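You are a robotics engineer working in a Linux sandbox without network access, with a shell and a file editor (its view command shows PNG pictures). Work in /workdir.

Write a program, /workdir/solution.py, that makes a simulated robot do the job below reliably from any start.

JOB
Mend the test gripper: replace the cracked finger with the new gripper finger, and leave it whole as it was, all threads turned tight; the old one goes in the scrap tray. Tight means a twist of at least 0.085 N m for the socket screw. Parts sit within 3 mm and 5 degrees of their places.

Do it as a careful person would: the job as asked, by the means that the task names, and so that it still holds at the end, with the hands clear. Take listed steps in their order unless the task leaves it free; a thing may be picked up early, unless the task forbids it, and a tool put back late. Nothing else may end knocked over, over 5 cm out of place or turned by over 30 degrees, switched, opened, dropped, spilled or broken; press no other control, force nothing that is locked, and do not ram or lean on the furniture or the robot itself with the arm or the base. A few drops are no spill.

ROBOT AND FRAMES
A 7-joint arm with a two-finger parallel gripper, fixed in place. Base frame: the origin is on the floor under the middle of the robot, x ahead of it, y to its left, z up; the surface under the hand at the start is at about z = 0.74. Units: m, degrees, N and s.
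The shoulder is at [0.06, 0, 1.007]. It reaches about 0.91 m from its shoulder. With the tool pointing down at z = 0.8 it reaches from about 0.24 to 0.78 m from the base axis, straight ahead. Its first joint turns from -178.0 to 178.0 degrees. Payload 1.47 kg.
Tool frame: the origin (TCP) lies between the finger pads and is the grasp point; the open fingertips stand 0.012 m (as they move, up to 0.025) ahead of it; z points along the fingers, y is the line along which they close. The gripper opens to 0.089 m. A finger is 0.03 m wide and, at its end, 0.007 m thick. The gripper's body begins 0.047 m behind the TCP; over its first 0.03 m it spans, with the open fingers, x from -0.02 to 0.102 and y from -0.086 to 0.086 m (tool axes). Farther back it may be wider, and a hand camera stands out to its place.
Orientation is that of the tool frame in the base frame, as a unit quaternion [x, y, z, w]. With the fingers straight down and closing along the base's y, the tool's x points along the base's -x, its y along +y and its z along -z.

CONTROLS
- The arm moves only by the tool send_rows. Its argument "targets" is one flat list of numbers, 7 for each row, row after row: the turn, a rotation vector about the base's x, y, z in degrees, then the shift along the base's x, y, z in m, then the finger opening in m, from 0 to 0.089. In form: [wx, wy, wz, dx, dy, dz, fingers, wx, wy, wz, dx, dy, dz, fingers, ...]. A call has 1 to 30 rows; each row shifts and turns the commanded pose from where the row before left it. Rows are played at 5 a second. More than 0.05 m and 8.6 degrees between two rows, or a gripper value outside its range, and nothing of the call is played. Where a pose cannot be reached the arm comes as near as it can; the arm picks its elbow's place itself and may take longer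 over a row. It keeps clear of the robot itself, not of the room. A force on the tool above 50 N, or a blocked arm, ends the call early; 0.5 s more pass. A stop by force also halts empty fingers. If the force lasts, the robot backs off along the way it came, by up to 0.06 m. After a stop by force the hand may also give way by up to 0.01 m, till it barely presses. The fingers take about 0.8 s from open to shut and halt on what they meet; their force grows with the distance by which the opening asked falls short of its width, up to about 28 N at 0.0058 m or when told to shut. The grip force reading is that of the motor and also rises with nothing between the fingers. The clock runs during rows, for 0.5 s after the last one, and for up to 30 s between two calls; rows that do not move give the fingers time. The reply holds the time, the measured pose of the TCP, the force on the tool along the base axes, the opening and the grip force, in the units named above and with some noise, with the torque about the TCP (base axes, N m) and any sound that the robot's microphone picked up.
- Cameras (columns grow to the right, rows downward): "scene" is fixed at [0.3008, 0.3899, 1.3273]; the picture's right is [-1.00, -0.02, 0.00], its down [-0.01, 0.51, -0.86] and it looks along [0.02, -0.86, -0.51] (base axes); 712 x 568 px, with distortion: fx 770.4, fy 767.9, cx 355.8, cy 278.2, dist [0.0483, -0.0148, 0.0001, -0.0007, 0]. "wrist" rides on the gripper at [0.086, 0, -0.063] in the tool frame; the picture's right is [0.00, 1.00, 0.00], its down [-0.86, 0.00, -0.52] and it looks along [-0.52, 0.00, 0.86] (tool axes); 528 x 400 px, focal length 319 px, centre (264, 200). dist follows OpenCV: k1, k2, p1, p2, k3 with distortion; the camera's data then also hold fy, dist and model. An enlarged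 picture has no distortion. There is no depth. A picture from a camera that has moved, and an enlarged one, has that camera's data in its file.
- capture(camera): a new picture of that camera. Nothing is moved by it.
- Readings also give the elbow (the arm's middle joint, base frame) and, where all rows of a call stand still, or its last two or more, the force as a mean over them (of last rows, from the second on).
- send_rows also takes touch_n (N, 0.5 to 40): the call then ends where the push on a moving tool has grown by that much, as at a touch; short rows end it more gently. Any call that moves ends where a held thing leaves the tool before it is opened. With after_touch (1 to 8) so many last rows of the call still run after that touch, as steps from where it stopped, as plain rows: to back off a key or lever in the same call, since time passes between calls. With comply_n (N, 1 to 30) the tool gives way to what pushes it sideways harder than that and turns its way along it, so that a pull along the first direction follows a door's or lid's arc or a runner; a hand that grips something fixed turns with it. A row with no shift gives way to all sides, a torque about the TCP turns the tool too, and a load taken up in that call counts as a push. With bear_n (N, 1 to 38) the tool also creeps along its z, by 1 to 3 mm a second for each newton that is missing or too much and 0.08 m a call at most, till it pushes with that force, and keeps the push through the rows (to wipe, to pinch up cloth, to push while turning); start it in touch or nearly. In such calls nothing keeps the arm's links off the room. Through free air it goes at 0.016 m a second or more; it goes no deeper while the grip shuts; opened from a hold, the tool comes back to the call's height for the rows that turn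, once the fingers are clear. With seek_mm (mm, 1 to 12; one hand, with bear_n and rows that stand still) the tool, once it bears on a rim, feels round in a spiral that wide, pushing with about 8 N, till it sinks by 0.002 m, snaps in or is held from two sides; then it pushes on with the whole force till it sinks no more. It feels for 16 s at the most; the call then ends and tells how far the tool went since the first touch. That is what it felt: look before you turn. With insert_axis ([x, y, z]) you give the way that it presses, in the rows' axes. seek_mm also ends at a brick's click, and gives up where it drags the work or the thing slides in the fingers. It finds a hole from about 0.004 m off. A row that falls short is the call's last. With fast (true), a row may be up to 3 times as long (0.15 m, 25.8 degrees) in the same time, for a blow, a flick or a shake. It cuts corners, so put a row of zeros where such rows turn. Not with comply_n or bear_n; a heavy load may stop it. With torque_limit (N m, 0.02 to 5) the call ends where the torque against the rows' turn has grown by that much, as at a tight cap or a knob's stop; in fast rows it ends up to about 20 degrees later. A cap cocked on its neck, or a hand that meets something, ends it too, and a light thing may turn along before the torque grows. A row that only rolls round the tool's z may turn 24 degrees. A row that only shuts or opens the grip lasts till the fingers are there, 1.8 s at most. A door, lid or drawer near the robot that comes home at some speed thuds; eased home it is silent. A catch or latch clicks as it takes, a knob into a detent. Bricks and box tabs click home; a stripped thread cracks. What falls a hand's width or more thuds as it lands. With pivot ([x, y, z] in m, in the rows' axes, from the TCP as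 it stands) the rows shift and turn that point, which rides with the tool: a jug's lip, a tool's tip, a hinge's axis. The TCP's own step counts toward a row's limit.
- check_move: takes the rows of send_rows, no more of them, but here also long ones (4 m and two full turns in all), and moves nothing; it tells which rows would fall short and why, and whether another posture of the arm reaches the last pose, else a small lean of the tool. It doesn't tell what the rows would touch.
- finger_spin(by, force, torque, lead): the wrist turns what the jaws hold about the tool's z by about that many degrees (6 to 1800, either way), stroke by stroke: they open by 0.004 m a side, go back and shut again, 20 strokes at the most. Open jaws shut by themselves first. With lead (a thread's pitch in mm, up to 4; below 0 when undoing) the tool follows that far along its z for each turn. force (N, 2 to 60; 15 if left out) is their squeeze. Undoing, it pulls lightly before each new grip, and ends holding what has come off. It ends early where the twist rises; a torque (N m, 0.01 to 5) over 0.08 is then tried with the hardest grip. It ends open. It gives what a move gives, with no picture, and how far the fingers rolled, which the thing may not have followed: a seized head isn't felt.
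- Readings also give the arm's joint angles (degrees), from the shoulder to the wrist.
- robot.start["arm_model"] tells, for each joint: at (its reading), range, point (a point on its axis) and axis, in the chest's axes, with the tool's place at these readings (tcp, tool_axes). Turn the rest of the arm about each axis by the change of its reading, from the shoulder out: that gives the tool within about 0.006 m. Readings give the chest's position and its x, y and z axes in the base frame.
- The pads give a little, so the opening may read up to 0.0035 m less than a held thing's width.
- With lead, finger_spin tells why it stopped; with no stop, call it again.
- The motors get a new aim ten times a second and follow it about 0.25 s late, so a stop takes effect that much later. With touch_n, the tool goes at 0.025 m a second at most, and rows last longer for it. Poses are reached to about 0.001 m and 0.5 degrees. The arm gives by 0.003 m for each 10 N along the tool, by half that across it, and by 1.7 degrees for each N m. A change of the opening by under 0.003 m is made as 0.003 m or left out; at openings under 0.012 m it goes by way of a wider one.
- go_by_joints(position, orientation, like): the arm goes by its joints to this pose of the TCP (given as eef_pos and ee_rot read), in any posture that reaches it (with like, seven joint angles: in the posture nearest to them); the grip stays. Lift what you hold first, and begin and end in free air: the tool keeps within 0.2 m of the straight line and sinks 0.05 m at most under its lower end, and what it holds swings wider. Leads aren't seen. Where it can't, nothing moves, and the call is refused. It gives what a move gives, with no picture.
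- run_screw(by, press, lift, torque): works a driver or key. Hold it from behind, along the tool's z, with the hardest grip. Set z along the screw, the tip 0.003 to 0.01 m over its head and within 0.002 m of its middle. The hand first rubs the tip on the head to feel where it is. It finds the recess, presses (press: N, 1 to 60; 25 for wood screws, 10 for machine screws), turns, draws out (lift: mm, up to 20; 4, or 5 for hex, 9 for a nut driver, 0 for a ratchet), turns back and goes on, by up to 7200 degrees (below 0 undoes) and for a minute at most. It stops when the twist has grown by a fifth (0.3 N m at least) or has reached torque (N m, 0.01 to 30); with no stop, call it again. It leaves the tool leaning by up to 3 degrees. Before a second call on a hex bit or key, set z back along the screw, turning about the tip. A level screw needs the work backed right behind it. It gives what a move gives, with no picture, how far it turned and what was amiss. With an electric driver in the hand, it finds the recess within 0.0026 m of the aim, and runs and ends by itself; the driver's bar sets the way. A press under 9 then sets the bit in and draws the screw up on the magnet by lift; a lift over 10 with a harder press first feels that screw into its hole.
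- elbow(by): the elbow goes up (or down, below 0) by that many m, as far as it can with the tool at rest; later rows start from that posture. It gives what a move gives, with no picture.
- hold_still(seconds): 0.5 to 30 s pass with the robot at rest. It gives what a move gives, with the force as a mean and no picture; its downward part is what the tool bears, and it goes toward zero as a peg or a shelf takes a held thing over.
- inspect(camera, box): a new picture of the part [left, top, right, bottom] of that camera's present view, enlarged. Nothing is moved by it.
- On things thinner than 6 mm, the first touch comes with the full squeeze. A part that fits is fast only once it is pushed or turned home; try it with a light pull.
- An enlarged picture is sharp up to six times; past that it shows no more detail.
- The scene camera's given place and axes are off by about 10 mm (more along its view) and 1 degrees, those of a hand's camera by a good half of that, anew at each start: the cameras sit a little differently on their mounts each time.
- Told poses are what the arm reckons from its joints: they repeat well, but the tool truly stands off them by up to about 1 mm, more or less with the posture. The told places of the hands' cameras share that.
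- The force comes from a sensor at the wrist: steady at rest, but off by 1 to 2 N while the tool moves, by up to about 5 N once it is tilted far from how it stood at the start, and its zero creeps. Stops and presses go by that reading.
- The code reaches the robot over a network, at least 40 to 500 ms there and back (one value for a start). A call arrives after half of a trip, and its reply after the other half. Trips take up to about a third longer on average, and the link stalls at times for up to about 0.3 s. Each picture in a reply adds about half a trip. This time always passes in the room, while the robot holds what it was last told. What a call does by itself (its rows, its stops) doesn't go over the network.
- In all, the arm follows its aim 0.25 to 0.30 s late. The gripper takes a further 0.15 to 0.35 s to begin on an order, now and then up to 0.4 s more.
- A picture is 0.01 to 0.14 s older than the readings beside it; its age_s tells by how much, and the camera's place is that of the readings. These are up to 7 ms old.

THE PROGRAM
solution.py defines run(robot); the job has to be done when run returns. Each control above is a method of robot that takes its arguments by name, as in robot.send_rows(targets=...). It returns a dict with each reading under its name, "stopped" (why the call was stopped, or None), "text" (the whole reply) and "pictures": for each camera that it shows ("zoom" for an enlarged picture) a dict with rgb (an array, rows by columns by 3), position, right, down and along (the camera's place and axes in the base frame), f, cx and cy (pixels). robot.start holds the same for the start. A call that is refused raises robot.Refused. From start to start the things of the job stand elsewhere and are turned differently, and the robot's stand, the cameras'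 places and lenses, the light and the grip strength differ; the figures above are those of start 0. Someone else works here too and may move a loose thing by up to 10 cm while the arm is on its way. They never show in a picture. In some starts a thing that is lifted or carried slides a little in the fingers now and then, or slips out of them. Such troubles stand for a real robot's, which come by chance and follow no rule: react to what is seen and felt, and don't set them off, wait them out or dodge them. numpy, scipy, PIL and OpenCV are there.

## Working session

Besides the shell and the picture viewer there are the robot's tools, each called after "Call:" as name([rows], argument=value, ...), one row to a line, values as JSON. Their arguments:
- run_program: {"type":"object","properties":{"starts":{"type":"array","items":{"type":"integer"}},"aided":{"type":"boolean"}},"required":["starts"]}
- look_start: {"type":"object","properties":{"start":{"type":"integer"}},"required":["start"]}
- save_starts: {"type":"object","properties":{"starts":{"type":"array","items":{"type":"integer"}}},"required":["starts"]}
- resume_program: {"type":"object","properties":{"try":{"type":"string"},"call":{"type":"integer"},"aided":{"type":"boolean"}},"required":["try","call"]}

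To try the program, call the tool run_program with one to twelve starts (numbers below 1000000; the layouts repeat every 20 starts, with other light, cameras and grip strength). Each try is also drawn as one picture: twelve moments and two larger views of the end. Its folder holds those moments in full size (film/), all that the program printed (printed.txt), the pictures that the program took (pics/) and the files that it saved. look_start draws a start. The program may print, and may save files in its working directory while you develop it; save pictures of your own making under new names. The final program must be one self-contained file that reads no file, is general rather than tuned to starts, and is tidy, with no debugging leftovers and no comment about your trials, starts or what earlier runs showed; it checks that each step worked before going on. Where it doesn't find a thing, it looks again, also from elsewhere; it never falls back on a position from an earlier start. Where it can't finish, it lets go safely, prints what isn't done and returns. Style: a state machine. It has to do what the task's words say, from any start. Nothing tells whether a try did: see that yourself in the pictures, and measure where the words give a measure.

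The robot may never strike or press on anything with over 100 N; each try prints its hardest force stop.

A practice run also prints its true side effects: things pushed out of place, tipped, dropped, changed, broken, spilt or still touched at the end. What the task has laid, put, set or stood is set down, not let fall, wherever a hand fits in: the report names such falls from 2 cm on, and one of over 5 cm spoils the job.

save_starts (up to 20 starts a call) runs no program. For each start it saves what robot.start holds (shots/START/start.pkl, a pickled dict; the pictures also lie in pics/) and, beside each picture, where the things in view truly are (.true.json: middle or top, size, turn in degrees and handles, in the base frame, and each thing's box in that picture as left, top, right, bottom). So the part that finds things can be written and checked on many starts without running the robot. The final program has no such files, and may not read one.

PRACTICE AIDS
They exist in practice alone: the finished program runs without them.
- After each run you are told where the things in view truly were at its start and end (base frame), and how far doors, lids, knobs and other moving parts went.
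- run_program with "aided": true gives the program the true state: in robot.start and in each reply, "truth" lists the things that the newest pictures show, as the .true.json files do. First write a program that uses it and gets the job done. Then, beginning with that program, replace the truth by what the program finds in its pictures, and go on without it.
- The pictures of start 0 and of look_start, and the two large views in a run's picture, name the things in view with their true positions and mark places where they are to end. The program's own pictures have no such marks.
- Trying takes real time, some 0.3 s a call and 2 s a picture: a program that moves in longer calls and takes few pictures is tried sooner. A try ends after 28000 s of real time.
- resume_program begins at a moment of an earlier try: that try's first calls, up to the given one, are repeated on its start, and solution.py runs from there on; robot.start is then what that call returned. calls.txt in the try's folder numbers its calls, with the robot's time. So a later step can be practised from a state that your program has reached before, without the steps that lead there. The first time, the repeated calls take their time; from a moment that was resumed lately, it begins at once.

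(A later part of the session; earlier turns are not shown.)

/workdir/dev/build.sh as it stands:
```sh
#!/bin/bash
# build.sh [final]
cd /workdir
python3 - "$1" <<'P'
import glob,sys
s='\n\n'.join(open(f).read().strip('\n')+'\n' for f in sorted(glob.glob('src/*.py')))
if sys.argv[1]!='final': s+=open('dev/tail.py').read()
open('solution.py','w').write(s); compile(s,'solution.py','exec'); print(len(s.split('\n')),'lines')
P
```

```bash
cd /workdir; export OMP_NUM_THREADS=1; dev/build.sh; timeout 500 python3 dev/dry.py 2>&1 | tail -25; sed -n 1,60p dev/rec.py
```

```text
2140 lines
0 t791 <0,12> <-0,12> finish [] 0 []
1 t789 <10,-7> <10,-7> finish [] 0 []
2 t820 turn_new <[-0.14 -0.15],-90> <0,31> <0,31> finish [] 0 []
3 t785 <0,11> <0,11> finish [] 0 []
4 t782 <15,0> <15,0> finish [] 0 []
5 t812 turn_new <[-0.07 -0.2 ],0> <0,4> <-0,4> finish [] 0 []
6 t839 turn_new <[-0.12 -0.17],-180> <-0,10> <0,10> finish [] 0 []
7 t781 <0,18> <-0,18> finish [] 0 []
8 t777 <0,-10> <0,-10> finish [] 0 []
9 t784 <10,0> <10,0> finish [] 0 []
10 t783 <0,0> <0,-0> finish [] 0 []
11 t789 <0,10> <-0,10> finish [] 0 []
12 t827 turn_new <[-0.14  0.  ],-90> <-0,0> <0,0> finish [] 0 []
13 t775 <0,5> <-0,5> finish [] 0 []
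14 t769 <0,22> <0,22> finish [] 0 []
15 t828 turn_new <[-0.16 -0.2 ],-120> <0,-3> <0,-3> finish [] 0 []
16 t785 <0,-4> <0,-4> finish [] 0 []
17 t776 <-0,-1> <-0,-1> finish [] 0 []
18 t827 turn_new <[-0.07 -0.2 ],-120> <-0,12> <-0,12> finish [] 0 []
19 t800 <10,0> <10,0> finish [] 0 []
# recovery planning coverage: rec.py kind count layouts...   kind = slip|screw|key|old|new
src=open('/workdir/dev/dry.py').read().rsplit('for n in',1)[0]; exec(src)
import copy,io,contextlib
from multiprocessing import Pool
kind,count=sys.argv[1],int(sys.argv[2]); FRONT,REAR=HOLES
Bot.hold_still=lambda s,seconds: s.reply()
def settle(j,thing,p,yaw,roll):
    sk=Skyline(j.others(thing),0); sk.heights[sk.heights<BENCH+0.0061]+=0
    pts=np.concatenate([cloud([q.corners]) if kind!='screw' else q.corners for q in thing.shape if q.walls is not None]); com={'key':[0,0,0.07],'screw':[0,0,0.0125],'slip':[0,0,0.0125]}.get(kind,[-0.04,0,0.009])
    best=None
    for d in (range(-60,61,3) if kind=='key' else range(-15,16,3) if kind in('old','new') else [0]):
        R=turn(UP,yaw)@(turn([1,0,0],roll+d) if kind not in('old','new') else turn([0,1,0],d)@turn([1,0,0],roll)); P=Pose(p-R@com,R); P=P.shifted(-sk.headroom(P(pts))*UP)
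        if best is None or P(com)[2]<best(com)[2]: best=P
    return best,best(com)[2]-BENCH
def one(n):
    rnd=np.random.default_rng(n); out=[]
    with contextlib.redirect_stdout(io.StringIO()): j,bot=dry(n,{'key':'take_screw','screw':'take_screw','slip':'take_screw','old':'take_old','new':'take_new'}[kind])
    thing={'key':j.key,'screw':j.screws[FRONT],'slip':j.screws[FRONT],'old':j.old,'new':j.new}[kind]
    saved=[(t,t.pose,t.place,t.shape) for t in j.things]; P0=bot.P
    for i in range(count):
        for t,pose,place,shape in saved: t.pose,t.place,t.shape=pose,place,shape
        j.held=j.arm.held_width=None; bot.P=P0; j.arm.note(bot.reply()); bot.bad=[]
        if kind in('screw','slip') and i%2: thing=j.screws[REAR]; j.screws[FRONT].place='new finger'; j.screws[FRONT].pose=None; j.new.shape=finger_shape('blue',[FRONT])
        elif kind in('screw','slip'): thing=j.screws[FRONT]
        goal={'key':j.block.pose.p,'old':j.tray.pose.p}.get(kind,j.new.pose.p)
        while True:
            p=j.frame.p+rnd.uniform(0,1)*(goal-j.frame.p)+rnd.normal(0,float(__import__('os').environ.get('SIG',0.035)),3)*[1,1,0]
            if __import__('os').environ.get('NEAR'): p=j.frame(*rnd.normal([-0.01,0.02],0.06),0)
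            roll={'key':[90],'screw':[82,82,82,180],'slip':[82]}.get(kind,[0,0,90,-90,180]); pose,h=settle(j,thing,p,rnd.uniform(-180,180),rnd.choice(roll))
            if h<{'screw':0.016,'key':0.06}.get(kind,0.03) and j.frame.local(pose(thing.corners))[:,0].min()>-0.23 and j.frame.local(pose(thing.corners))[:,1].min()>-0.325: break
        if kind=='slip':
            bot.P=Pose(p+0.08*UP,tool_down(j.frame.yaw)); bot.gap=bot.width=j.arm.opening=0.0001; j.arm.note(bot.reply()); thing.place='slipped'; thing.fell_at=p
        else: thing.pose,thing.place=pose,'unknown'
        seq=[]; state=j.plan; where=np.round(j.frame.local(pose((thing.corners.min(0)+thing.corners.max(0))/2))*1000).astype(int).tolist(); t0=time.time()
        try:
            while state.__name__ in('plan','check_thing','fetch_stray','stow_key','insert_screw','scrap_old','turn_new','empty_hand','fetch_new') and len(seq)<12:
                bot.tag=state.__name__; state=state()
                if bot.tag=='empty_hand':
                    pose=thing.pose=thing.lying(bot.P.p*[1,1,0]+BENCH*UP+bot.P.R[:,0]*rnd.normal(0,0.008),bot.P.yaw+rnd.choice([90,-90])+rnd.normal(0,10),82); where=np.round(j.frame.local(pose.p)*1000).astype(int).tolist()
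                if bot.tag not in('plan','check_thing'): seq.append(bot.tag[:5])
            res='ok' if len(seq)<12 else 'loop'
        except Trouble as e: res=f'{bot.tag} {e} '+str([f.name+str(f.lineno) for f in traceback.extract_tb(e.__traceback__)][1:-1])
        if __import__("os").environ.get("V"): print(n,where,np.round(pose.R[2],1),seq,res,f"{time.time()-t0:.0f}s",flush=True)
        out.append((res,len(seq),len(bot.bad),f"{n} {where} y{wrap(pose.yaw-j.frame.yaw):.0f} up{np.round(pose.R[2],1).tolist()} {seq} {res} {bot.bad[:1]} nbad {len(bot.bad)} {time.time()-t0:.0f}s",time.time()-t0))
    return out
with Pool(2) as pool: R=sum(pool.map(one,list(map(int,sys.argv[3:])) or range(20),1),[])
print(kind,Counter(r[0] for r in R),Counter(r[1] for r in R if r[0]=='ok'),'bad',sum(r[2]>0 for r in R),'tmax %.0f'%max(r[4] for r in R))
for r in [r for r in R if r[0]!='ok' or r[2] or r[4]>30][:int(__import__('os').environ.get('N',14))]: print(r[3][:260])
```

```bash
cd /workdir; export OMP_NUM_THREADS=1; (SIG=0.09 N=8 timeout 1500 python3 dev/rec.py key 6 > dev/rec_key.txt 2>&1 &) ; echo started
```

```text
started
```

Call:
run_program(starts=[76,2,5,9,15,17,19,45,47,55,78,79], aided=true)

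```text
start 76: the program ran to its end; ended at 865 s after 465 calls; force stops 0; side effects: none; picture: runs/024_start76/film.png
truly, at the start (base frame, m): gripper finger middle [0.412, -0.358, 0.75], turned 2.0 degrees; socket screw middle [0.489, -0.164, 0.773], turned -90.0 degrees; socket screw middle [0.463, -0.164, 0.773], turned -90.0 degrees; cracked finger middle [0.439, -0.161, 0.778], turned -90.0 degrees; scrap top [0.455, 0.04, 0.744], turned -90.0 degrees; scrap tray middle [0.455, 0.04, 0.754], turned -90.0 degrees; plug-in relay middle [0.42, 0.205, 0.758], turned -90.0 degrees; plug-in relay middle [0.488, 0.205, 0.758], turned -90.0 degrees; processor card middle [0.572, 0.198, 0.776], turned -90.0 degrees; motor driver middle [0.34, 0.235, 0.753], turned -90.0 degrees; card stand middle [0.575, 0.198, 0.748], turned -90.0 degrees; motor driver middle [0.34, 0.305, 0.755], turned -90.0 degrees; leaflet middle [0.765, -0.061, 0.873], turned -84.0 degrees; motor driver middle [0.34, 0.375, 0.753], turned -90.0 degrees
truly, at the end (base frame, m): gripper finger middle [0.439, -0.161, 0.778], turned -90.0 degrees; socket screw middle [0.489, -0.164, 0.773], turned 127.0 degrees; socket screw middle [0.463, -0.164, 0.773], turned 169.0 degrees; cracked finger middle [0.456, 0.041, 0.754], turned -90.0 degrees; scrap top [0.455, 0.04, 0.744], turned -90.0 degrees; hex key middle [0.559, -0.353, 0.797], turned 85.0 degrees; scrap tray middle [0.455, 0.04, 0.754], turned -90.0 degrees; tool block middle [0.56, -0.327, 0.756], turned -95.0 degrees; leaflet middle [0.765, -0.061, 0.873], turned -84.0 degrees
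done
t 864.6 calls 465

start 2: the program ran to its end; ended at 934 s after 501 calls; force stops 0; side effects: none; picture: runs/024_start2/film.png
truly, at the start (base frame, m): gripper finger middle [0.43, 0.16, 0.75], turned 113.0 degrees; socket screw middle [0.426, 0.336, 0.773], turned -45.0 degrees; socket screw middle [0.408, 0.317, 0.773], turned -45.0 degrees; cracked finger middle [0.389, 0.302, 0.778], turned -45.0 degrees; scrap top [0.258, 0.456, 0.744], turned -45.0 degrees; hex key middle [0.572, 0.228, 0.797], turned -14.0 degrees; tool block middle [0.548, 0.235, 0.756], turned -14.0 degrees; scrap tray middle [0.258, 0.456, 0.754], turned -45.0 degrees
truly, at the end (base frame, m): gripper finger middle [0.389, 0.302, 0.778], turned -44.0 degrees; socket screw middle [0.426, 0.336, 0.773], turned -163.0 degrees; socket screw middle [0.408, 0.317, 0.773], turned -104.0 degrees; cracked finger middle [0.259, 0.458, 0.754], turned -45.0 degrees; scrap top [0.258, 0.456, 0.744], turned -45.0 degrees; hex key middle [0.573, 0.229, 0.797], turned 165.0 degrees; tool block middle [0.547, 0.235, 0.756], turned -15.0 degrees; scrap tray middle [0.258, 0.456, 0.754], turned -45.0 degrees; leaflet middle [0.618, 0.587, 0.873], turned -44.0 degrees
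turn_new: it slipped out of the fingers
done
t 933.9 calls 501

start 5: the program ran to its end; ended at 847 s after 492 calls; force stops 0; side effects: none; picture: runs/024_start5/film.png
truly, at the start (base frame, m): gripper finger middle [0.475, 0.235, 0.75], turned -126.0 degrees; socket screw middle [0.426, 0.407, 0.773], turned -45.0 degrees; socket screw middle [0.408, 0.388, 0.773], turned -45.0 degrees; cracked finger middle [0.389, 0.373, 0.778], turned -45.0 degrees; scrap top [0.258, 0.527, 0.744], turned -45.0 degrees; hex key middle [0.536, 0.279, 0.797], turned -41.0 degrees; tool block middle [0.517, 0.297, 0.756], turned -41.0 degrees; leaflet middle [0.646, 0.539, 0.873], turned -43.0 degrees
truly, at the end (base frame, m): gripper finger middle [0.39, 0.373, 0.778], turned -44.0 degrees; socket screw middle [0.426, 0.407, 0.773], turned -153.0 degrees; socket screw middle [0.408, 0.388, 0.773], turned 147.0 degrees; cracked finger middle [0.258, 0.526, 0.754], turned -46.0 degrees; scrap top [0.258, 0.527, 0.744], turned -45.0 degrees; hex key middle [0.538, 0.278, 0.797], turned -42.0 degrees; tool block middle [0.517, 0.297, 0.756], turned -42.0 degrees; scrap tray middle [0.258, 0.527, 0.754], turned -45.0 degrees; leaflet middle [0.646, 0.539, 0.873], turned -43.0 degrees
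turn_new: it slipped out of the fingers
done
t 847.0 calls 492

start 9: the program ran to its end; ended at 715 s after 418 calls; force stops 0; side effects: none; picture: runs/024_start9/film.png
truly, at the start (base frame, m): gripper finger middle [0.575, 0.046, 0.75], turned -171.0 degrees; socket screw middle [0.568, 0.265, 0.773], turned -45.0 degrees; socket screw middle [0.549, 0.247, 0.773], turned -45.0 degrees; cracked finger middle [0.531, 0.232, 0.778], turned -45.0 degrees; scrap top [0.4, 0.385, 0.744], turned -45.0 degrees; motor driver middle [0.18, 0.442, 0.753], turned -45.0 degrees; plug-in relay middle [0.258, 0.477, 0.758], turned -45.0 degrees; motor driver middle [0.131, 0.491, 0.755], turned -45.0 degrees; plug-in relay middle [0.306, 0.525, 0.758], turned -45.0 degrees; scrap tray middle [0.4, 0.385, 0.754], turned -45.0 degrees; processor card middle [0.371, 0.58, 0.776], turned -45.0 degrees; card stand middle [0.373, 0.582, 0.748], turned -45.0 degrees
truly, at the end (base frame, m): gripper finger middle [0.575, 0.046, 0.75], turned -171.0 degrees; socket screw middle [0.568, 0.265, 0.777], turned -127.0 degrees; socket screw middle [0.549, 0.247, 0.778], turned -33.0 degrees; cracked finger middle [0.531, 0.232, 0.778], turned -45.0 degrees; scrap top [0.4, 0.385, 0.744], turned -45.0 degrees; hex key middle [0.427, 0.179, 0.748], turned -36.0 degrees; tool block middle [0.707, 0.194, 0.756], turned -35.0 degrees; scrap tray middle [0.4, 0.385, 0.754], turned -45.0 degrees; leaflet middle [0.788, 0.391, 0.873], turned -59.0 degrees
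take_screw: the rear screw is still in its thread
undo: the key did not go into the rear screw
undo: the key did not go into the rear screw
undo: the key did not go into the rear screw
undo: the key did not go into the rear screw
undo: the key did not go into the rear screw
undo: the key did not go into the rear screw
undo: the key did not go into the rear screw
undo: the key did not go into the rear screw
undo: the key did not go into the rear screw
undo: the key did not go into the rear screw
not done: the cracked finger is not in the scrap tray
not done: the new finger is not fitted
not done: the front screw is not tight in the new finger
not done: the rear screw is not tight in the new finger
not done: the hex key is not back in its block
t 715.3 calls 418

start 15: the program ran to its end; ended at 825 s after 460 calls; force stops 0; side effects: none; picture: runs/024_start15/film.png
truly, at the start (base frame, m): gripper finger middle [0.548, 0.119, 0.75], turned -86.0 degrees; socket screw middle [0.568, 0.336, 0.773], turned -45.0 degrees; socket screw middle [0.549, 0.317, 0.773], turned -45.0 degrees; cracked finger middle [0.531, 0.302, 0.778], turned -45.0 degrees; scrap top [0.4, 0.456, 0.744], turned -45.0 degrees; scrap tray middle [0.4, 0.456, 0.754], turned -45.0 degrees; plug-in relay middle [0.258, 0.548, 0.758], turned -45.0 degrees; hex key middle [0.664, 0.152, 0.797], turned -48.0 degrees; plug-in relay middle [0.306, 0.596, 0.758], turned -45.0 degrees; tool block middle [0.648, 0.173, 0.756], turned -48.0 degrees
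truly, at the end (base frame, m): gripper finger middle [0.531, 0.302, 0.778], turned -45.0 degrees; socket screw middle [0.568, 0.336, 0.773], turned -166.0 degrees; socket screw middle [0.549, 0.317, 0.773], turned 131.0 degrees; cracked finger middle [0.4, 0.458, 0.754], turned -45.0 degrees; scrap top [0.4, 0.456, 0.744], turned -45.0 degrees; hex key middle [0.666, 0.154, 0.797], turned 131.0 degrees; tool block middle [0.648, 0.173, 0.756], turned -48.0 degrees; scrap tray middle [0.4, 0.456, 0.754], turned -45.0 degrees; plug-in relay middle [0.258, 0.548, 0.758], turned -45.0 degrees; leaflet middle [0.73, 0.614, 0.873], turned -52.0 degrees
done
t 825.4 calls 460

start 17: the program ran to its end; ended at 888 s after 509 calls; force stops 0; side effects: none; picture: runs/024_start17/film.png
truly, at the start (base frame, m): gripper finger middle [0.38, -0.199, 0.75], turned -119.0 degrees; socket screw middle [0.539, -0.014, 0.773], turned -90.0 degrees; socket screw middle [0.513, -0.014, 0.773], turned -90.0 degrees; cracked finger middle [0.489, -0.011, 0.778], turned -90.0 degrees; scrap top [0.505, 0.19, 0.744], turned -90.0 degrees; hex key middle [0.624, -0.189, 0.797], turned -91.0 degrees; scrap tray middle [0.505, 0.19, 0.754], turned -90.0 degrees; tool block middle [0.626, -0.163, 0.756], turned -91.0 degrees
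truly, at the end (base frame, m): gripper finger middle [0.489, -0.012, 0.778], turned -90.0 degrees; socket screw middle [0.539, -0.014, 0.773], turned 75.0 degrees; socket screw middle [0.513, -0.014, 0.773], turned 97.0 degrees; cracked finger middle [0.506, 0.189, 0.754], turned -90.0 degrees; scrap top [0.505, 0.19, 0.744], turned -90.0 degrees; hex key middle [0.624, -0.189, 0.797], turned -92.0 degrees; scrap tray middle [0.505, 0.19, 0.754], turned -90.0 degrees; tool block middle [0.625, -0.163, 0.756], turned -92.0 degrees; leaflet middle [0.829, -0.002, 0.873], turned -85.0 degrees; plug-in relay middle [0.47, 0.355, 0.758], turned -90.0 degrees
take_screw: the rear screw is stuck
done
t 887.6 calls 509

start 19: the program ran to its end; ended at 814 s after 494 calls; force stops 0; side effects: none; picture: runs/024_start19/film.png
truly, at the start (base frame, m): gripper finger middle [0.559, 0.039, 0.75], turned 123.0 degrees; socket screw middle [0.568, 0.194, 0.773], turned -45.0 degrees; socket screw middle [0.549, 0.176, 0.773], turned -45.0 degrees; cracked finger middle [0.531, 0.161, 0.778], turned -45.0 degrees; scrap top [0.4, 0.315, 0.744], turned -45.0 degrees; plug-in relay middle [0.258, 0.407, 0.758], turned -45.0 degrees; motor driver middle [0.18, 0.371, 0.753], turned -45.0 degrees; motor driver middle [0.131, 0.421, 0.755], turned -45.0 degrees; plug-in relay middle [0.306, 0.455, 0.758], turned -45.0 degrees; processor card middle [0.371, 0.509, 0.776], turned -45.0 degrees; scrap tray middle [0.4, 0.315, 0.754], turned -45.0 degrees; card stand middle [0.373, 0.511, 0.748], turned -45.0 degrees
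truly, at the end (base frame, m): gripper finger middle [0.531, 0.161, 0.778], turned -45.0 degrees; socket screw middle [0.568, 0.194, 0.773], turned 178.0 degrees; socket screw middle [0.549, 0.176, 0.773], turned -169.0 degrees; cracked finger middle [0.399, 0.315, 0.754], turned -45.0 degrees; scrap top [0.4, 0.315, 0.744], turned -45.0 degrees; hex key middle [0.753, 0.177, 0.797], turned -28.0 degrees; scrap tray middle [0.4, 0.315, 0.754], turned -45.0 degrees; tool block middle [0.733, 0.19, 0.756], turned -28.0 degrees; leaflet middle [0.774, 0.426, 0.873], turned -41.0 degrees; plug-in relay middle [0.258, 0.407, 0.758], turned -45.0 degrees
undo: the key did not go into the front screw
done
t 813.5 calls 494

start 45: the program ran to its end; ended at 805 s after 474 calls; force stops 0; side effects: none; picture: runs/024_start45/film.png
truly, at the start (base frame, m): gripper finger middle [0.475, 0.235, 0.75], turned -126.0 degrees; socket screw middle [0.426, 0.407, 0.773], turned -45.0 degrees; socket screw middle [0.408, 0.388, 0.773], turned -45.0 degrees; cracked finger middle [0.389, 0.373, 0.778], turned -45.0 degrees; scrap top [0.258, 0.527, 0.744], turned -45.0 degrees; scrap tray middle [0.258, 0.527, 0.754], turned -45.0 degrees; plug-in relay middle [0.117, 0.619, 0.758], turned -45.0 degrees; plug-in relay middle [0.165, 0.667, 0.758], turned -45.0 degrees; hex key middle [0.536, 0.279, 0.797], turned -41.0 degrees; processor card middle [0.229, 0.722, 0.776], turned -45.0 degrees; tool block middle [0.517, 0.297, 0.756], turned -41.0 degrees; card stand middle [0.231, 0.723, 0.748], turned -45.0 degrees
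truly, at the end (base frame, m): gripper finger middle [0.39, 0.373, 0.778], turned -45.0 degrees; socket screw middle [0.426, 0.407, 0.773], turned 168.0 degrees; socket screw middle [0.408, 0.388, 0.773], turned 175.0 degrees; cracked finger middle [0.259, 0.529, 0.754], turned -45.0 degrees; scrap top [0.258, 0.527, 0.744], turned -45.0 degrees; hex key middle [0.539, 0.28, 0.797], turned 138.0 degrees; tool block middle [0.517, 0.297, 0.756], turned -42.0 degrees; scrap tray middle [0.258, 0.527, 0.754], turned -45.0 degrees; leaflet middle [0.646, 0.539, 0.873], turned -43.0 degrees
done
t 805.1 calls 474

start 47: the program ran to its end; ended at 1065 s after 512 calls; force stops 0; side effects: none; picture: runs/024_start47/film.png
truly, at the start (base frame, m): gripper finger middle [0.118, -0.479, 0.75], turned -153.0 degrees; socket screw middle [0.3, -0.462, 0.773], turned -135.0 degrees; socket screw middle [0.282, -0.443, 0.773], turned -135.0 degrees; cracked finger middle [0.267, -0.425, 0.778], turned -135.0 degrees; scrap top [0.421, -0.294, 0.744], turned -135.0 degrees; motor driver middle [0.477, -0.074, 0.753], turned -135.0 degrees; plug-in relay middle [0.513, -0.152, 0.758], turned -135.0 degrees; motor driver middle [0.527, -0.025, 0.755], turned -135.0 degrees; plug-in relay middle [0.561, -0.2, 0.758], turned -135.0 degrees; scrap tray middle [0.421, -0.294, 0.754], turned -135.0 degrees; motor driver middle [0.576, 0.025, 0.753], turned -135.0 degrees; processor card middle [0.615, -0.265, 0.776], turned -135.0 degrees
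truly, at the end (base frame, m): gripper finger middle [0.267, -0.425, 0.778], turned -135.0 degrees; socket screw middle [0.3, -0.462, 0.773], turned 90.0 degrees; socket screw middle [0.282, -0.443, 0.773], turned 157.0 degrees; cracked finger middle [0.421, -0.296, 0.754], turned -135.0 degrees; scrap top [0.421, -0.294, 0.744], turned -135.0 degrees; hex key middle [0.223, -0.645, 0.797], turned -118.0 degrees; scrap tray middle [0.421, -0.294, 0.754], turned -135.0 degrees; tool block middle [0.236, -0.621, 0.756], turned -119.0 degrees; leaflet middle [0.575, -0.56, 0.873], turned -143.0 degrees
tighten: it slipped out of the fingers
done
t 1065.3 calls 512

start 55: the program ran to its end; ended at 774 s after 458 calls; force stops 0; side effects: none; picture: runs/024_start55/film.png
truly, at the start (base frame, m): gripper finger middle [0.548, 0.119, 0.75], turned -86.0 degrees; socket screw middle [0.568, 0.336, 0.773], turned -45.0 degrees; socket screw middle [0.549, 0.317, 0.773], turned -45.0 degrees; cracked finger middle [0.531, 0.302, 0.778], turned -45.0 degrees; scrap top [0.4, 0.456, 0.744], turned -45.0 degrees; hex key middle [0.664, 0.152, 0.797], turned -48.0 degrees
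truly, at the end (base frame, m): gripper finger middle [0.531, 0.302, 0.778], turned -45.0 degrees; socket screw middle [0.568, 0.336, 0.773], turned -168.0 degrees; socket screw middle [0.549, 0.317, 0.773], turned 135.0 degrees; cracked finger middle [0.401, 0.457, 0.754], turned -45.0 degrees; scrap top [0.4, 0.456, 0.744], turned -45.0 degrees; hex key middle [0.665, 0.152, 0.797], turned -49.0 degrees; tool block middle [0.648, 0.173, 0.756], turned -49.0 degrees; scrap tray middle [0.4, 0.456, 0.754], turned -45.0 degrees; plug-in relay middle [0.258, 0.548, 0.758], turned -45.0 degrees
done
t 774.4 calls 458

start 78: the program ran to its end; ended at 768 s after 471 calls; force stops 0; side effects: none; picture: runs/024_start78/film.png
truly, at the start (base frame, m): gripper finger middle [0.403, -0.292, 0.75], turned -139.0 degrees; socket screw middle [0.489, -0.164, 0.773], turned -90.0 degrees; socket screw middle [0.463, -0.164, 0.773], turned -90.0 degrees; cracked finger middle [0.439, -0.161, 0.778], turned -90.0 degrees; scrap top [0.455, 0.04, 0.744], turned -90.0 degrees; hex key middle [0.524, -0.367, 0.797], turned -78.0 degrees; tool block middle [0.52, -0.341, 0.756], turned -78.0 degrees; scrap tray middle [0.455, 0.04, 0.754], turned -90.0 degrees; leaflet middle [0.751, -0.104, 0.873], turned -100.0 degrees
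truly, at the end (base frame, m): gripper finger middle [0.439, -0.162, 0.778], turned -89.0 degrees; socket screw middle [0.489, -0.164, 0.773], turned 119.0 degrees; socket screw middle [0.463, -0.164, 0.773], turned -179.0 degrees; cracked finger middle [0.456, 0.041, 0.754], turned -91.0 degrees; scrap top [0.455, 0.04, 0.744], turned -90.0 degrees; hex key middle [0.525, -0.366, 0.797], turned 102.0 degrees; tool block middle [0.52, -0.341, 0.756], turned -78.0 degrees; scrap tray middle [0.455, 0.04, 0.754], turned -90.0 degrees; leaflet middle [0.751, -0.104, 0.873], turned -100.0 degrees
done
t 768.3 calls 471

start 79: the program ran to its end; ended at 791 s after 468 calls; force stops 0; side effects: none; picture: runs/024_start79/film.png
truly, at the start (base frame, m): gripper finger middle [0.559, 0.039, 0.75], turned 123.0 degrees; socket screw middle [0.568, 0.194, 0.773], turned -45.0 degrees; socket screw middle [0.549, 0.176, 0.773], turned -45.0 degrees; cracked finger middle [0.531, 0.161, 0.778], turned -45.0 degrees; scrap top [0.4, 0.315, 0.744], turned -45.0 degrees; processor card middle [0.371, 0.509, 0.776], turned -45.0 degrees; plug-in relay middle [0.306, 0.455, 0.758], turned -45.0 degrees; plug-in relay middle [0.258, 0.407, 0.758], turned -45.0 degrees; card stand middle [0.373, 0.511, 0.748], turned -45.0 degrees; scrap tray middle [0.4, 0.315, 0.754], turned -45.0 degrees
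truly, at the end (base frame, m): gripper finger middle [0.531, 0.161, 0.778], turned -45.0 degrees; socket screw middle [0.568, 0.194, 0.773], turned -165.0 degrees; socket screw middle [0.549, 0.176, 0.773], turned -121.0 degrees; cracked finger middle [0.401, 0.316, 0.754], turned -45.0 degrees; scrap top [0.4, 0.315, 0.744], turned -45.0 degrees; hex key middle [0.754, 0.178, 0.797], turned 151.0 degrees; scrap tray middle [0.4, 0.315, 0.754], turned -45.0 degrees; tool block middle [0.733, 0.19, 0.756], turned -28.0 degrees; leaflet middle [0.774, 0.426, 0.873], turned -41.0 degrees; plug-in relay middle [0.258, 0.407, 0.758], turned -45.0 degrees
done
t 790.8 calls 468
```

```bash
cd /workdir; cat dev/rec_key.txt; cat dev/tail.py; cat runs/024_start9/notes.txt | cut -c1-220 | head -120
```

```text
key Counter({'ok': 114, "fetch_stray the hand cannot get at the hex key ['fetch_stray461']": 6}) Counter({3: 59, 2: 25, 5: 22, 4: 8}) bad 0 tmax 43
1 [58, -152, 37] y-158 up[0.0, 1.0, 0.1] ['fetch', 'fetch', 'stow_', 'fetch', 'stow_'] ok [] nbad 0 33s
1 [-29, -157, 6] y-161 up[0.0, 1.0, 0.1] ['fetch', 'fetch', 'stow_', 'fetch', 'stow_'] ok [] nbad 0 39s
1 [133, -61, 38] y76 up[0.0, 0.8, -0.6] ['fetch', 'fetch', 'stow_', 'fetch', 'stow_'] ok [] nbad 0 43s
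1 [-23, -68, 41] y79 up[0.0, 0.8, -0.6] ['fetch', 'fetch', 'stow_', 'fetch', 'stow_'] ok [] nbad 0 37s
1 [-64, -240, 6] y-49 up[0.0, 1.0, 0.1] ['fetch', 'fetch', 'stow_', 'fetch', 'stow_'] ok [] nbad 0 35s
4 [7, -35, 39] y84 up[0.0, 0.8, 0.6] ['fetch', 'fetch', 'stow_'] ok [] nbad 0 34s
4 [-10, -73, 6] y61 up[0.0, 1.0, 0.1] ['fetch', 'fetch', 'stow_'] ok [] nbad 0 33s
4 [24, -103, 6] y44 up[0.0, 1.0, 0.1] ['fetch', 'fetch', 'stow_'] ok [] nbad 0 33s


# ================================================================ dev only
import json, pickle, traceback
DEV = dict(n=0, tag='', T={}, looks=[], fits=[], t=0.0)
NOTE = open('notes.txt', 'w')
def note(*a):
    NOTE.write(f"[{DEV['n']} t{DEV['t']:.0f}] " + ' '.join(str(x) for x in a) + '\n'); NOTE.flush()
def mm(v): return np.round(np.asarray(v) * 1000, 1).tolist()
class Logged:
    def __init__(s, robot):
        s._r = robot; s.start = robot.start; s.Refused = robot.Refused; s.f = open('log.jsonl', 'w')
    def __getattr__(s, name):
        fn = getattr(s._r, name)
        def call(**k):
            r = fn(**k); DEV['n'] += 1; DEV['t'] = r.get('t', DEV['t']); T = {}
            for t in r.get('truth', []) or []: T.setdefault(t['name'], []).append(t)
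            DEV['T'].update(T); DEV['last'] = r
            d = {a: b for a, b in r.items() if a != 'pictures'}
            s.f.write(json.dumps({'n': DEV['n'], 'tag': DEV['tag'], 'call': name, 'args': k, 'reply': d}, default=lambda x: np.asarray(x).tolist()) + '\n'); s.f.flush()
            for l in r.get('text', '').split('\n'):
                if 'heard' in l: note('  ', l[:80])
            return r
        return call
_look = Eye.look
def look(self, at=None, width=None):
    v = _look(self, at, width); v.n = DEV['n']; p = list(DEV['last']['pictures'].values())[0]
    DEV['looks'].append(dict(n=v.n, tag=DEV['tag'], cam={k: x for k, x in p.items() if k != 'rgb'}, cal=self.error.copy(), tool=(self.arm.pose.p, self.arm.pose.R), gap=self.arm.gap, truth=DEV['last'].get('truth'),
                             hold=(JOB.held.name, JOB.hold.p, JOB.hold.R) if JOB.held else None, frame=(JOB.frame.p, JOB.frame.R) if JOB.frame else None))
    return v
Eye.look = look
_fit = fit_shape
def fit_shape(views, parts, *a):
    pose, share = _fit(views, parts, *a)
    if not DEV.get('quiet'): keep(views, parts, pose, share)
    return pose, share
def keep(views, parts, pose, share):
    DEV['fits'].append(dict(n=DEV['n'], tag=DEV['tag'], share=share, pose=(pose.p, pose.R), px=[(v.n, np.concatenate([v.project(pose(p[v.shows(pose(p))])) for _, p, _ in outline(v, pose, parts)] + [np.zeros((0, 2))]).astype(np.float16)) for v in views]))
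    DEV['share'] = share
_best = fit_best
def fit_best(views, parts, *a):
    DEV['quiet'] = True; pose, share = _best(views, parts, *a); DEV['quiet'] = False
    keep(views, parts, pose, share); return pose, share
_free = fit_freely
def fit_freely(views, parts, *a):
    DEV['quiet'] = True; pose, share = _free(views, parts, *a); DEV['quiet'] = False
    keep(views, parts, pose, share); return pose, share
_search = search
def search(views, marks, *a, **k):
    pose, score = _search(views, marks, *a, **k); DEV['score'] = score
    if DEV['tag'] != 'check_thing' and len(views) > 1 or marks is GRIPPER_MARKS: note('  search', marks[0][0], round(score, 2))
    return pose, score
_mount = fit_mount
def fit_mount(*a):
    r = _mount(*a); note('  cal', mm(r[0]), 'worst', mm(r[2]), 'z', mm(r[1].p[2])); return r
def spy(cls, name, after=None):
    fn = getattr(cls, name)
    def call(self, *a, **k):
        r = fn(self, *a, **k)
        try: note('  ', name, after(self, r, *a) if after else '')
        except Exception as e: note('  ', name, 'spy failed', repr(e))
        return r
    setattr(cls, name, call)
def state(name):
    fn = getattr(Job, name)
    def call(self):
        DEV['tag'] = name
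        if name != 'plan': note(name.upper())
        try: return fn(self)
        except Exception as e: note('!!', type(e).__name__, e, f"q{DEV.get('share', 0):.2f} s{DEV.get('score', 0):.2f}"); raise
    call.__name__ = name; setattr(Job, name, call)
lean = lambda R: np.round(np.degrees(R[:2, 2]), 1).tolist()
def true_hold(job):
    n = {'the hex key': 'hex key', 'the new finger': 'gripper finger', 'the cracked finger': 'cracked finger'}.get(job.held.name, 'socket screw')
    if n not in DEV['T']: return ''
    c = min((np.array(t['centre']) for t in DEV['T'][n]), key=lambda c: np.linalg.norm(c - job.arm.pose.p))
    return f'true centre {mm(job.arm.pose.local(c))}'
def true_of(job, thing):
    n = {'the hex key': 'hex key', 'the new finger': 'gripper finger', 'the cracked finger': 'cracked finger'}.get(thing.name, 'socket screw')
    mid = thing.pose((thing.corners.min(0) + thing.corners.max(0)) / 2)
    if n not in DEV['T']: return f'mid {mm(job.frame.local(mid))}'
    t = min(DEV['T'][n], key=lambda t: np.linalg.norm(t['centre'] - mid))
    return f"mid {mm(job.frame.local(mid))} true {mm(job.frame.local(t['centre']))} tilt {t.get('tilt')}"
spy(Workplace, 'fit_held', lambda s, r, *a: f"{mm(r.p)} was {mm(s.hold.p)} lean {lean(r.R)} q{DEV['share']:.2f} {true_hold(s)}")
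spy(Workplace, 'see_key_lean', lambda s, r: f"lean {lean(s.hold.R)} {true_hold(s)}")
spy(Driver, 'aim', lambda s, r, *a: f"{mm(s.work.frame.local(s.top))} q{DEV['share']:.2f}")
spy(Workplace, 'probe', lambda s, r, *a: mm(r))
spy(Workplace, 'gauge_key', lambda s, r, *a: mm(s.hold.p))
spy(Workplace, 'take', lambda s, r, t, *a: f"{t.name} hold {mm(s.hold.p)} {lean(s.hold.R)} pitch {np.degrees(np.arccos(min(1, -s.arm.pose.R[2, 2]))):.0f} {true_hold(s)}")
spy(Workplace, 'spot', lambda s, r, t: f"{t.name} {mm(s.frame.local(r[0](t.fall.middle)))} y{wrap(r[0].yaw - s.frame.yaw):.0f} n{len(r)}")
spy(Workplace, 'locate', lambda s, r, t: f"{t.name} {true_of(s, t)} up {np.round(t.pose.R[2], 2).tolist()} y{wrap(t.pose.yaw - s.frame.yaw):.1f} q{DEV['share']:.2f}")
spy(Workplace, 'lay', lambda s, r, p, *a: f"{mm(s.frame.local(p.p))} y{wrap(p.yaw - s.frame.yaw):.0f}")
for n in ('key_place', 'old_place', 'new_place', 'screw_place'): spy(Job, n, lambda s, r, *a: r)
spy(Workplace, 'confirm', lambda s, r, t, *a: f"{t.name} {mm(s.frame.local(t.pose.p))} y{wrap(t.pose.yaw - s.frame.yaw):.1f} q{DEV['share']:.2f}")
spy(Workplace, 'find', lambda s, r, t, *a: f"{t.name} {mm(s.frame.local(t.pose.p))} y{wrap(t.pose.yaw - s.frame.yaw):.1f} q{[round(f['share'], 2) for f in DEV['fits'][-2:]]}")
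spy(Job, 'measure_screws', lambda s, r: f"{[mm(s.frame.local(s.screws[x].pose.p) - [x, 0, 0.023]) for x in r]}  yaw {s.frame.yaw:.2f}")
spy(Workplace, 'see_standing_key', lambda s, r, *a: f"lean {lean(r.R)} s{DEV['score']:.2f} q{DEV['share']:.2f} true tilt {DEV['T'].get('hex key', [{}])[0].get('tilt')}")
spy(Driver, 'swing', lambda s, r, *a: f"{a[0]:.0f} stiff {r} tip {mm((s.work.held_pose().p - s.top) @ s.work.frame.R)} F{s.arm.force.tolist()}")
spy(Driver, 'stroke', lambda s, r, *a: f"stiff {r} turned {s.turned:.0f} tip {mm(s.work.held_pose().p - s.socket())} F{s.arm.force.tolist()} T{s.arm.torque[2]}")
spy(Driver, 'do_up', lambda s, r: f"T{s.arm.torque[2]}")
for name in 'find_gripper calibrate survey plan take_key undo tighten unwind stow_key take_screw insert_screw take_old scrap_old turn_new take_new fit_new check_thing fetch_stray fetch_new empty_hand put_down finish clear_hand'.split(): state(name)
def run(robot):
    global JOB
    JOB = Job(Logged(robot))
    try: JOB.run()
    except Exception: print(traceback.format_exc()[-330:])
    finally: pickle.dump({k: DEV[k] for k in ('looks', 'fits')}, open('meta.pkl', 'wb')); print('t', DEV['t'], 'calls', DEV['n'])
[0 t0] FIND_GRIPPER
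[1 t0]   search bench 0.76
[5 t11]   search bench 0.81
[5 t11] CALIBRATE
[21 t37]   cal [-7.4, 3.4, 4.2, -2.2, 3.6, -6.1] worst 0.1 z 792.3
[21 t37] SURVEY
[26 t47]   search red 0.88
[26 t47]    find the scrap tray [-20.1, 205.9, 0.0] y0.0 q[np.float64(0.85), np.float64(0.91)]
[26 t47]   search cream 0.85
[26 t47]    find the key's block [59.5, -146.6, 0.0] y-80.5 q[np.float64(0.91), np.float64(0.86)]
[26 t47]   search blue 0.97
[26 t47]    find the new finger [-161.1, -185.1, 0.0] y-126.4 q[np.float64(0.86), np.float64(0.92)]
[31 t61] TAKE_KEY
[33 t65]    confirm the key's block [60.1, -148.8, 0.0] y-80.6 q0.93
[34 t65]    see_standing_key lean [-1.3, -1.5] s0.97 q0.89 true tilt 2
[39 t74]    take the hex key hold [0.1, -0.0, 93.2] [-0.1, 0.0] pitch 2 true centre [-0.0, -0.6, 42.1]
[40 t76] UNDO
[43 t78]    fit_held [0.4, 0.1, 93.2] was [0.1, -0.0, 93.2] lean [-0.3, 0.1] q0.85 true centre [-0.2, -0.1, 42.2]
[45 t84]    gauge_key [0.4, 0.1, 93.2]
[47 t86]    aim [-12.9, -0.1, 44.0] q1.00
[50 t92]    swing -75 stiff False tip [-0.5, -0.2, -3.8] F[-1.3, -1.3, 3.0]
[51 t93]    swing -40 stiff True tip [-0.4, -0.1, -3.9] F[0.2, -0.5, 0.3]
[54 t96]    see_standing_key lean [0.1, 0.1] s0.97 q0.97 true tilt 0
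[57 t103]    stroke stiff False turned 204 tip [-0.8, 0.1, -0.1] F[-2.2, -0.3, 2.6] T-0.01
[61 t110]    see_standing_key lean [-0.7, 0.2] s0.97 q0.92 true tilt 1
[65 t119]    stroke stiff False turned 576 tip [-0.1, -0.2, -0.4] F[-0.1, -0.2, 2.4] T0.0
[69 t126]    see_standing_key lean [-0.4, -0.4] s0.97 q0.74 true tilt 0
[73 t138]    stroke stiff False turned 942 tip [0.5, 0.0, -0.2] F[-0.6, -0.6, 2.8] T0.0
[77 t145]    see_standing_key lean [-0.5, -0.6] s0.97 q0.71 true tilt 0
[81 t156]    stroke stiff False turned 1309 tip [0.0, -0.0, -0.0] F[-0.1, -0.3, 4.5] T-0.01
[85 t164]    see_standing_key lean [-0.4, -0.4] s0.97 q0.72 true tilt 0
[88 t170]    stroke stiff False turned 1493 tip [-0.9, -0.1, -0.1] F[0.0, -0.5, 3.9] T-0.01
[92 t176]    see_standing_key lean [-0.5, -0.3] s0.97 q0.74 true tilt 0
[95 t184]    stroke stiff False turned 1851 tip [0.2, 0.4, -0.6] F[-0.4, -0.8, 4.2] T-0.01
[96 t184]    see_key_lean lean [0.5, -0.0] true centre [1.1, 0.1, 41.9]
[97 t187] UNDO
[100 t189]    fit_held [0.4, 0.2, 93.3] was [0.3, 0.0, 93.2] lean [0.4, 0.0] q0.91 true centre [0.4, 0.3, 41.7]
[102 t194]    gauge_key [0.5, 0.2, 93.0]
[104 t196]    aim [12.7, 0.1, 44.0] q0.99
[107 t202]    swing -75 stiff True tip [0.4, -0.1, -3.4] F[1.2, 0.5, 1.1]
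[111 t207]    see_standing_key lean [0.5, -0.9] s0.97 q0.87 true tilt 1
[114 t215]    stroke stiff False turned 278 tip [-0.2, -0.2, -0.1] F[-0.3, -0.1, 3.4] T-0.01
[118 t222]    see_standing_key lean [-0.1, -0.1] s0.97 q0.74 true tilt 0
[122 t231]    stroke stiff False turned 643 tip [0.2, -0.1, -0.0] F[-0.7, 0.1, 3.9] T-0.01
[126 t238]    see_standing_key lean [0.0, -0.1] s0.97 q0.72 true tilt 0
[129 t247]    stroke stiff False turned 1006 tip [-0.0, 0.1, -0.1] F[0.1, -0.4, 3.7] T-0.01
[133 t254]    see_standing_key lean [-0.1, -0.1] s0.97 q0.80 true tilt 0
[136 t263]    stroke stiff False turned 1369 tip [-0.0, -0.4, -0.1] F[-0.2, 0.1, 3.0] T0.0
[140 t270]    see_standing_key lean [-0.1, -0.3] s0.97 q0.71 true tilt 0
[143 t276]    stroke stiff False turned 1550 tip [0.3, 0.1, -0.1] F[-0.9, 0.5, 2.9] T0.02
[147 t282]    see_standing_key lean [0.0, -0.2] s0.97 q0.77 true tilt 0
[150 t290]    stroke stiff False turned 1910 tip [-0.0, 0.3, -0.6] F[0.2, -0.3, 3.9] T0.0
[151 t290]    see_key_lean lean [-0.0, -0.0] true centre [0.0, 0.3, 41.5]
[152 t292] STOW_KEY
[154 t298]    confirm the key's block [60.1, -148.7, 0.0] y-80.6 q0.99
[156 t298]    fit_held [1.0, 0.2, 92.7] was [0.6, 0.0, 92.8] lean [-0.4, 0.0] q0.82 true centre [0.3, -0.3, 42.4]
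[159 t305]    probe -9.2
[162 t310] CHECK_THING
[167 t318]    locate the hex key mid [63.8, -173.0, 55.6] true [64.0, -173.4, 57.0] tilt 0 up [0.0, -0.02, 1.0] y-170.9 q0.99
[167 t318]    key_place block
[167 t318] TAKE_SCREW
[175 t338]    measure_screws [[-0.1, 0.5, 4.8], [0.3, -3.3, -3.8]]  yaw 45.13
[175 t338] !! Trouble the rear screw is still in its thread q0.74 s0.97
[175 t338] TAKE_KEY
[177 t342]    confirm the key's block [60.0, -148.8, 0.0] y-80.7 q0.94
[178 t342]    see_standing_key lean [-0.2, 0.2] s0.97 q0.91 true tilt 0
[183 t352]    take the hex key hold [-0.4, 0.0, 92.3] [0.1, -0.0] pitch 0 true centre [-0.4, -0.8, 41.3]
[184 t353] UNDO
[187 t356]    fit_held [-0.3, 1.3, 92.4] was [-0.4, 0.0, 92.3] lean [0.1, -0.0] q0.87 true centre [-0.3, 0.9, 41.8]
[189 t361]    gauge_key [-1.6, 1.4, 94.7]
[191 t363]    aim [11.4, -4.7, 40.2] q0.67
[194 t369]    swing -75 stiff False tip [0.4, 0.9, 8.1] F[-0.3, 0.1, 3.5]
[195 t370] !! Trouble the key did not go into the rear screw q0.67 s0.97
[195 t370] UNDO
[198 t372]    fit_held [-0.0, -0.3, 94.9] was [-1.6, 1.4, 94.7] lean [-0.8, -0.1] q0.93 true centre [-0.5, -0.8, 44.1]
[200 t378]    gauge_key [0.1, -0.3, 94.7]
[202 t380]    aim [13.3, -3.3, 40.2] q0.58
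[207 t388]    swing -75 stiff False tip [-0.0, -0.5, 8.0] F[-0.3, 0.7, 3.8]
[208 t389] !! Trouble the key did not go into the rear screw q0.58 s0.97
[208 t389] STOW_KEY
[210 t392]    confirm the key's block [59.7, -148.8, 0.0] y-80.6 q0.96
[212 t392]    fit_held [-0.7, 0.3, 94.9] was [0.1, -0.3, 94.7] lean [-0.3, -0.0] q0.88 true centre [-0.6, 0.5, 43.3]
[216 t399]    probe -9.0
[219 t404] CHECK_THING
[224 t414]    locate the hex key mid [65.4, -176.4, 56.1] true [64.7, -175.6, 57.0] tilt 2 up [0.01, -0.0, 1.0] y-171.0 q0.98
[224 t414]    key_place block
[224 t414] TAKE_KEY
[226 t417]    confirm the key's block [59.7, -148.7, 0.0] y-80.7 q0.93
[227 t417]    see_standing_key lean [1.9, -0.3] s0.97 q0.75 true tilt 2
[234 t428]    take the hex key hold [0.6, 0.0, 93.3] [-0.3, -0.0] pitch 2 true centre [0.1, -0.2, 42.2]
[235 t430] UNDO
[238 t432]    fit_held [0.5, 0.3, 93.5] was [0.6, 0.0, 93.3] lean [-0.2, -0.0] q0.91 true centre [0.7, 0.1, 41.6]
[240 t438]    gauge_key [0.7, 0.3, 93.1]
[242 t440]    aim [11.3, -3.6, 40.2] q0.63
[245 t445]    swing -75 stiff False tip [0.6, 0.4, 7.7] F[-0.5, -0.4, 3.7]
[246 t446] !! Trouble the key did not go into the rear screw q0.63 s0.97
[246 t446] UNDO
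[249 t449]    fit_held [0.1, -0.0, 93.2] was [0.7, 0.3, 93.1] lean [0.1, -0.0] q0.98 true centre [-0.7, -0.4, 42.7]
[251 t455]    gauge_key [0.2, -0.0, 93.1]
[253 t456]    aim [11.8, -3.6, 40.2] q0.66
[256 t462]    swing -75 stiff False tip [0.2, -0.3, 7.6] F[-0.4, -0.6, 4.1]
[257 t463] !! Trouble the key did not go into the rear screw q0.66 s0.97
[257 t463] STOW_KEY
[259 t466]    confirm the key's block [59.8, -149.0, 0.0] y-80.6 q0.96
[261 t466]    fit_held [-0.3, -0.2, 93.1] was [0.2, -0.0, 93.1] lean [0.3, -0.0] q0.88 true centre [0.2, 0.4, 41.7]
[264 t473]    probe -8.5
[267 t478] CHECK_THING
[272 t488]    locate the hex key mid [64.7, -173.1, 55.9] true [64.7, -174.1, 57.0] tilt 0 up [0.0, -0.02, 1.0] y-170.8 q0.98
[272 t488]    key_place block
[272 t488] TAKE_KEY
[274 t491]    confirm the key's block [60.2, -148.9, 0.0] y-80.3 q0.94
[275 t491]    see_standing_key lean [-0.1, 0.2] s0.97 q0.79 true tilt 0
[280 t500]    take the hex key hold [-0.6, 0.0, 93.2] [-0.1, -0.0] pitch 0 true centre [-0.7, 0.1, 42.2]
[281 t502] UNDO
[284 t504]    fit_held [0.2, 0.5, 93.4] was [-0.6, 0.0, 93.2] lean [-0.5, -0.0] q0.95 true centre [-0.0, -0.4, 42.5]
[286 t510]    gauge_key [0.3, 0.5, 93.2]
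[288 t512]    aim [11.3, -2.8, 40.2] q0.62
[295 t522]    swing -75 stiff False tip [1.4, -0.7, 7.6] F[0.3, 0.1, 3.9]
[296 t523] !! Trouble the key did not go into the rear screw q0.62 s0.97
[296 t523] UNDO
```

```bash
cd /workdir; cat dev/fl.py dev/fv.py dev/lg.py; ls runs/024_start9 runs/024_start9/pics | head -120
```

```text
# fl.py RUN a b : TCP in the fixture frame
exec(open('/workdir/dev/off.py').read())
run=sys.argv[1]; m=pickle.load(open(f'/workdir/runs/{run}/meta.pkl','rb')); F=Pose(*m['looks'][-1]['frame'])
for l in open(f'/workdir/runs/{run}/log.jsonl'):
    e=json.loads(l); r=e['reply']
    if int(sys.argv[2])<=e['n']<=int(sys.argv[3]) and 'eef_pos' in r:
        R=Rotation.from_quat(r['ee_rot']).as_matrix(); opt=' '.join(f'{k[:4]}={v}' for k,v in e['args'].items() if k not in('targets','pivot','insert_axis'))
        T=[f"{np.round(F.local(t['centre'])*1000).astype(int).tolist()} y{wrap(t['yaw']-F.yaw):.0f} t{t['tilt']}" for t in r.get('truth') or [] if sys.argv[4:] and sys.argv[4] in t['name']]
        print(e['n'],e['tag'][:8],f"r{len(e['args'].get('targets',[]))//7}",opt,np.round(F.local(r['eef_pos'])*1000,1).tolist(),f"y{wrap(heading(R[:,0])-F.yaw):.1f} p{np.degrees(np.arccos(min(1,-R[2,2]))):.0f}",'F',np.round(r['ft_force']@F.R,1).tolist(),f"g{r['finger_gap']*1000:.1f}",'STOP' if r['stopped'] else '',*T)
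# fv.py RUN cols width n1 n2 ... : draws the last fit made with the picture of call n (n+ = best fit)
exec(open('/workdir/dev/off.py').read())
def picture(run,n):
    m=pickle.load(open(f'/workdir/runs/{run}/meta.pkl','rb')); i=[l['n'] for l in m['looks']].index(n)
    return cv2.imread([f for f in sorted(glob.glob(f'/workdir/runs/{run}/pics/*.png'),key=lambda f:int(f.split('/')[-1].split('_')[0])) if '/000_' not in f and 'scene' not in f][i])
def view(run,n):
    m=pickle.load(open(f'/workdir/runs/{run}/meta.pkl','rb')); l=[l for l in m['looks'] if l['n']==n][0]
    v=View(dict(l['cam'],rgb=picture(run,n)[:,:,::-1]),l['cal']); v.tool=Pose(*l['tool']); v.meta=l; v.T={}
    v.screens=[Part(None,v.tool(b)) for b in hand_shape(l['gap'])[:6]]
    for t in l['truth'] or []: v.T.setdefault(t['name'],[]).append(t)
    return v
if __name__=='__main__':
    ims=[]; run=sys.argv[1]
    for a in sys.argv[4:]:
        if ':' in a: run,a=a.split(':')
        m=pickle.load(open(f'/workdir/runs/{run}/meta.pkl','rb'))
        n=int(a); im=cv2.resize(picture(run,n),None,fx=2,fy=2,interpolation=cv2.INTER_CUBIC)
        fs=[(f['share'],px) for f in m['fits'] for k,px in f['px'] if k==n]
        for f in fs[-3:]:
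            for q in np.float32(f[1]): cv2.circle(im,tuple(int(round((c+0.5)*2-0.5)) for c in q),2,(0,255,255),-1)
        cv2.putText(im,f"{run[4:]} {n} {fs[-1][0]:.2f}" if fs else f'{run[4:]} {n}',(8,36),0,1.2,(255,0,255),2); ims.append(im)
    mont('/workdir/dev/m.png',ims,int(sys.argv[2]),int(sys.argv[3]))
import json,sys,numpy as np
from scipy.spatial.transform import Rotation as Rot
run=sys.argv[1]; a,b=int(sys.argv[2]),int(sys.argv[3]); names=sys.argv[4:] 
for l in open(f'/workdir/runs/{run}/log.jsonl'):
    e=json.loads(l); r=e['reply']
    if not a<=e['n']<=b or 'eef_pos' not in r: continue
    R=Rot.from_quat(r['ee_rot']).as_matrix(); p=np.array(r['eef_pos'])
    opt={k:v for k,v in e['args'].items() if k not in('targets','position','orientation','like')}
    s=f"{e['n']} {e['tag'][:12]} t{r['t']} r{len(e['args'].get('targets',[]))//7} {' '.join(f'{k[:4]}={v}' for k,v in opt.items())} p{np.round(p*1000,1).tolist()} y{np.degrees(np.arctan2(R[1,0],R[0,0])):.0f} F{r['ft_force']} T{r['wrist_torque']} g{r['finger_gap']*1000:.1f}"
    for t in r.get('truth',[]):
        for n in names:
            if n=='q': continue
            if n.lstrip('@') in t['name']:
                c=np.array(t['centre']); s+=f" |{t['name'][:5]} {np.round(((c-p)@R if n[0]=='@' else c)*1000).astype(int).tolist()} y{t['yaw']:.0f} t{t['tilt']}"
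    if 'q' in names: s+=' q'+str(r['joint angles'])
    odd=[x for x in r['text'].split('\n') if not x.startswith(('t:','eef_pos','ee_rot','ft_force','mean force','wrist_torque','finger_gap','grip_force','joint angles','elbow','joints allow','chest'))]
    print(s,' '.join(odd)[:int(__import__('os').environ.get('W',90))])
runs/024_start9:
calls.txt
film
film.png
log.jsonl
meta.pkl
notes.txt
pics
printed.txt
solution.py

runs/024_start9/pics:
000_scene.json
000_scene.png
000_wrist.json
000_wrist.png
001_scene.json
001_scene.png
007_wrist.json
007_wrist.png
009_wrist.json
009_wrist.png
012_wrist.json
012_wrist.png
014_wrist.json
014_wrist.png
017_wrist.json
017_wrist.png
019_wrist.json
019_wrist.png
022_wrist.json
022_wrist.png
024_wrist.json
024_wrist.png
027_wrist.json
027_wrist.png
031_wrist.json
031_wrist.png
033_wrist.json
033_wrist.png
036_zoom.json
036_zoom.png
040_zoom.json
040_zoom.png
043_zoom.json
043_zoom.png
044_wrist.json
044_wrist.png
054_wrist.json
054_wrist.png
055_zoom.json
055_zoom.png
060_zoom.json
060_zoom.png
069_wrist.json
069_wrist.png
078_wrist.json
078_wrist.png
089_wrist.json
089_wrist.png
099_wrist.json
099_wrist.png
109_wrist.json
109_wrist.png
118_wrist.json
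118_wrist.png
122_wrist.json
122_wrist.png
126_wrist.json
126_wrist.png
127_zoom.json
127_zoom.png
131_zoom.json
131_zoom.png
139_wrist.json
139_wrist.png
148_wrist.json
148_wrist.png
157_wrist.json
157_wrist.png
165_wrist.json
165_wrist.png
173_wrist.json
173_wrist.png
181_wrist.json
181_wrist.png
185_wrist.json
185_wrist.png
189_zoom.json
189_zoom.png
190_wrist.json
190_wrist.png
191_zoom.json
191_zoom.png
201_zoom.json
201_zoom.png
203_zoom.json
203_zoom.png
205_wrist.json
205_wrist.png
207_wrist.json
207_wrist.png
210_zoom.json
210_zoom.png
212_zoom.json
212_zoom.png
214_zoom.json
214_zoom.png
215_wrist.json
215_wrist.png
224_wrist.json
224_wrist.png
225_zoom.json
225_zoom.png
229_zoom.json
229_zoom.png
236_wrist.json
236_wrist.png
237_zoom.json
237_zoom.png
```

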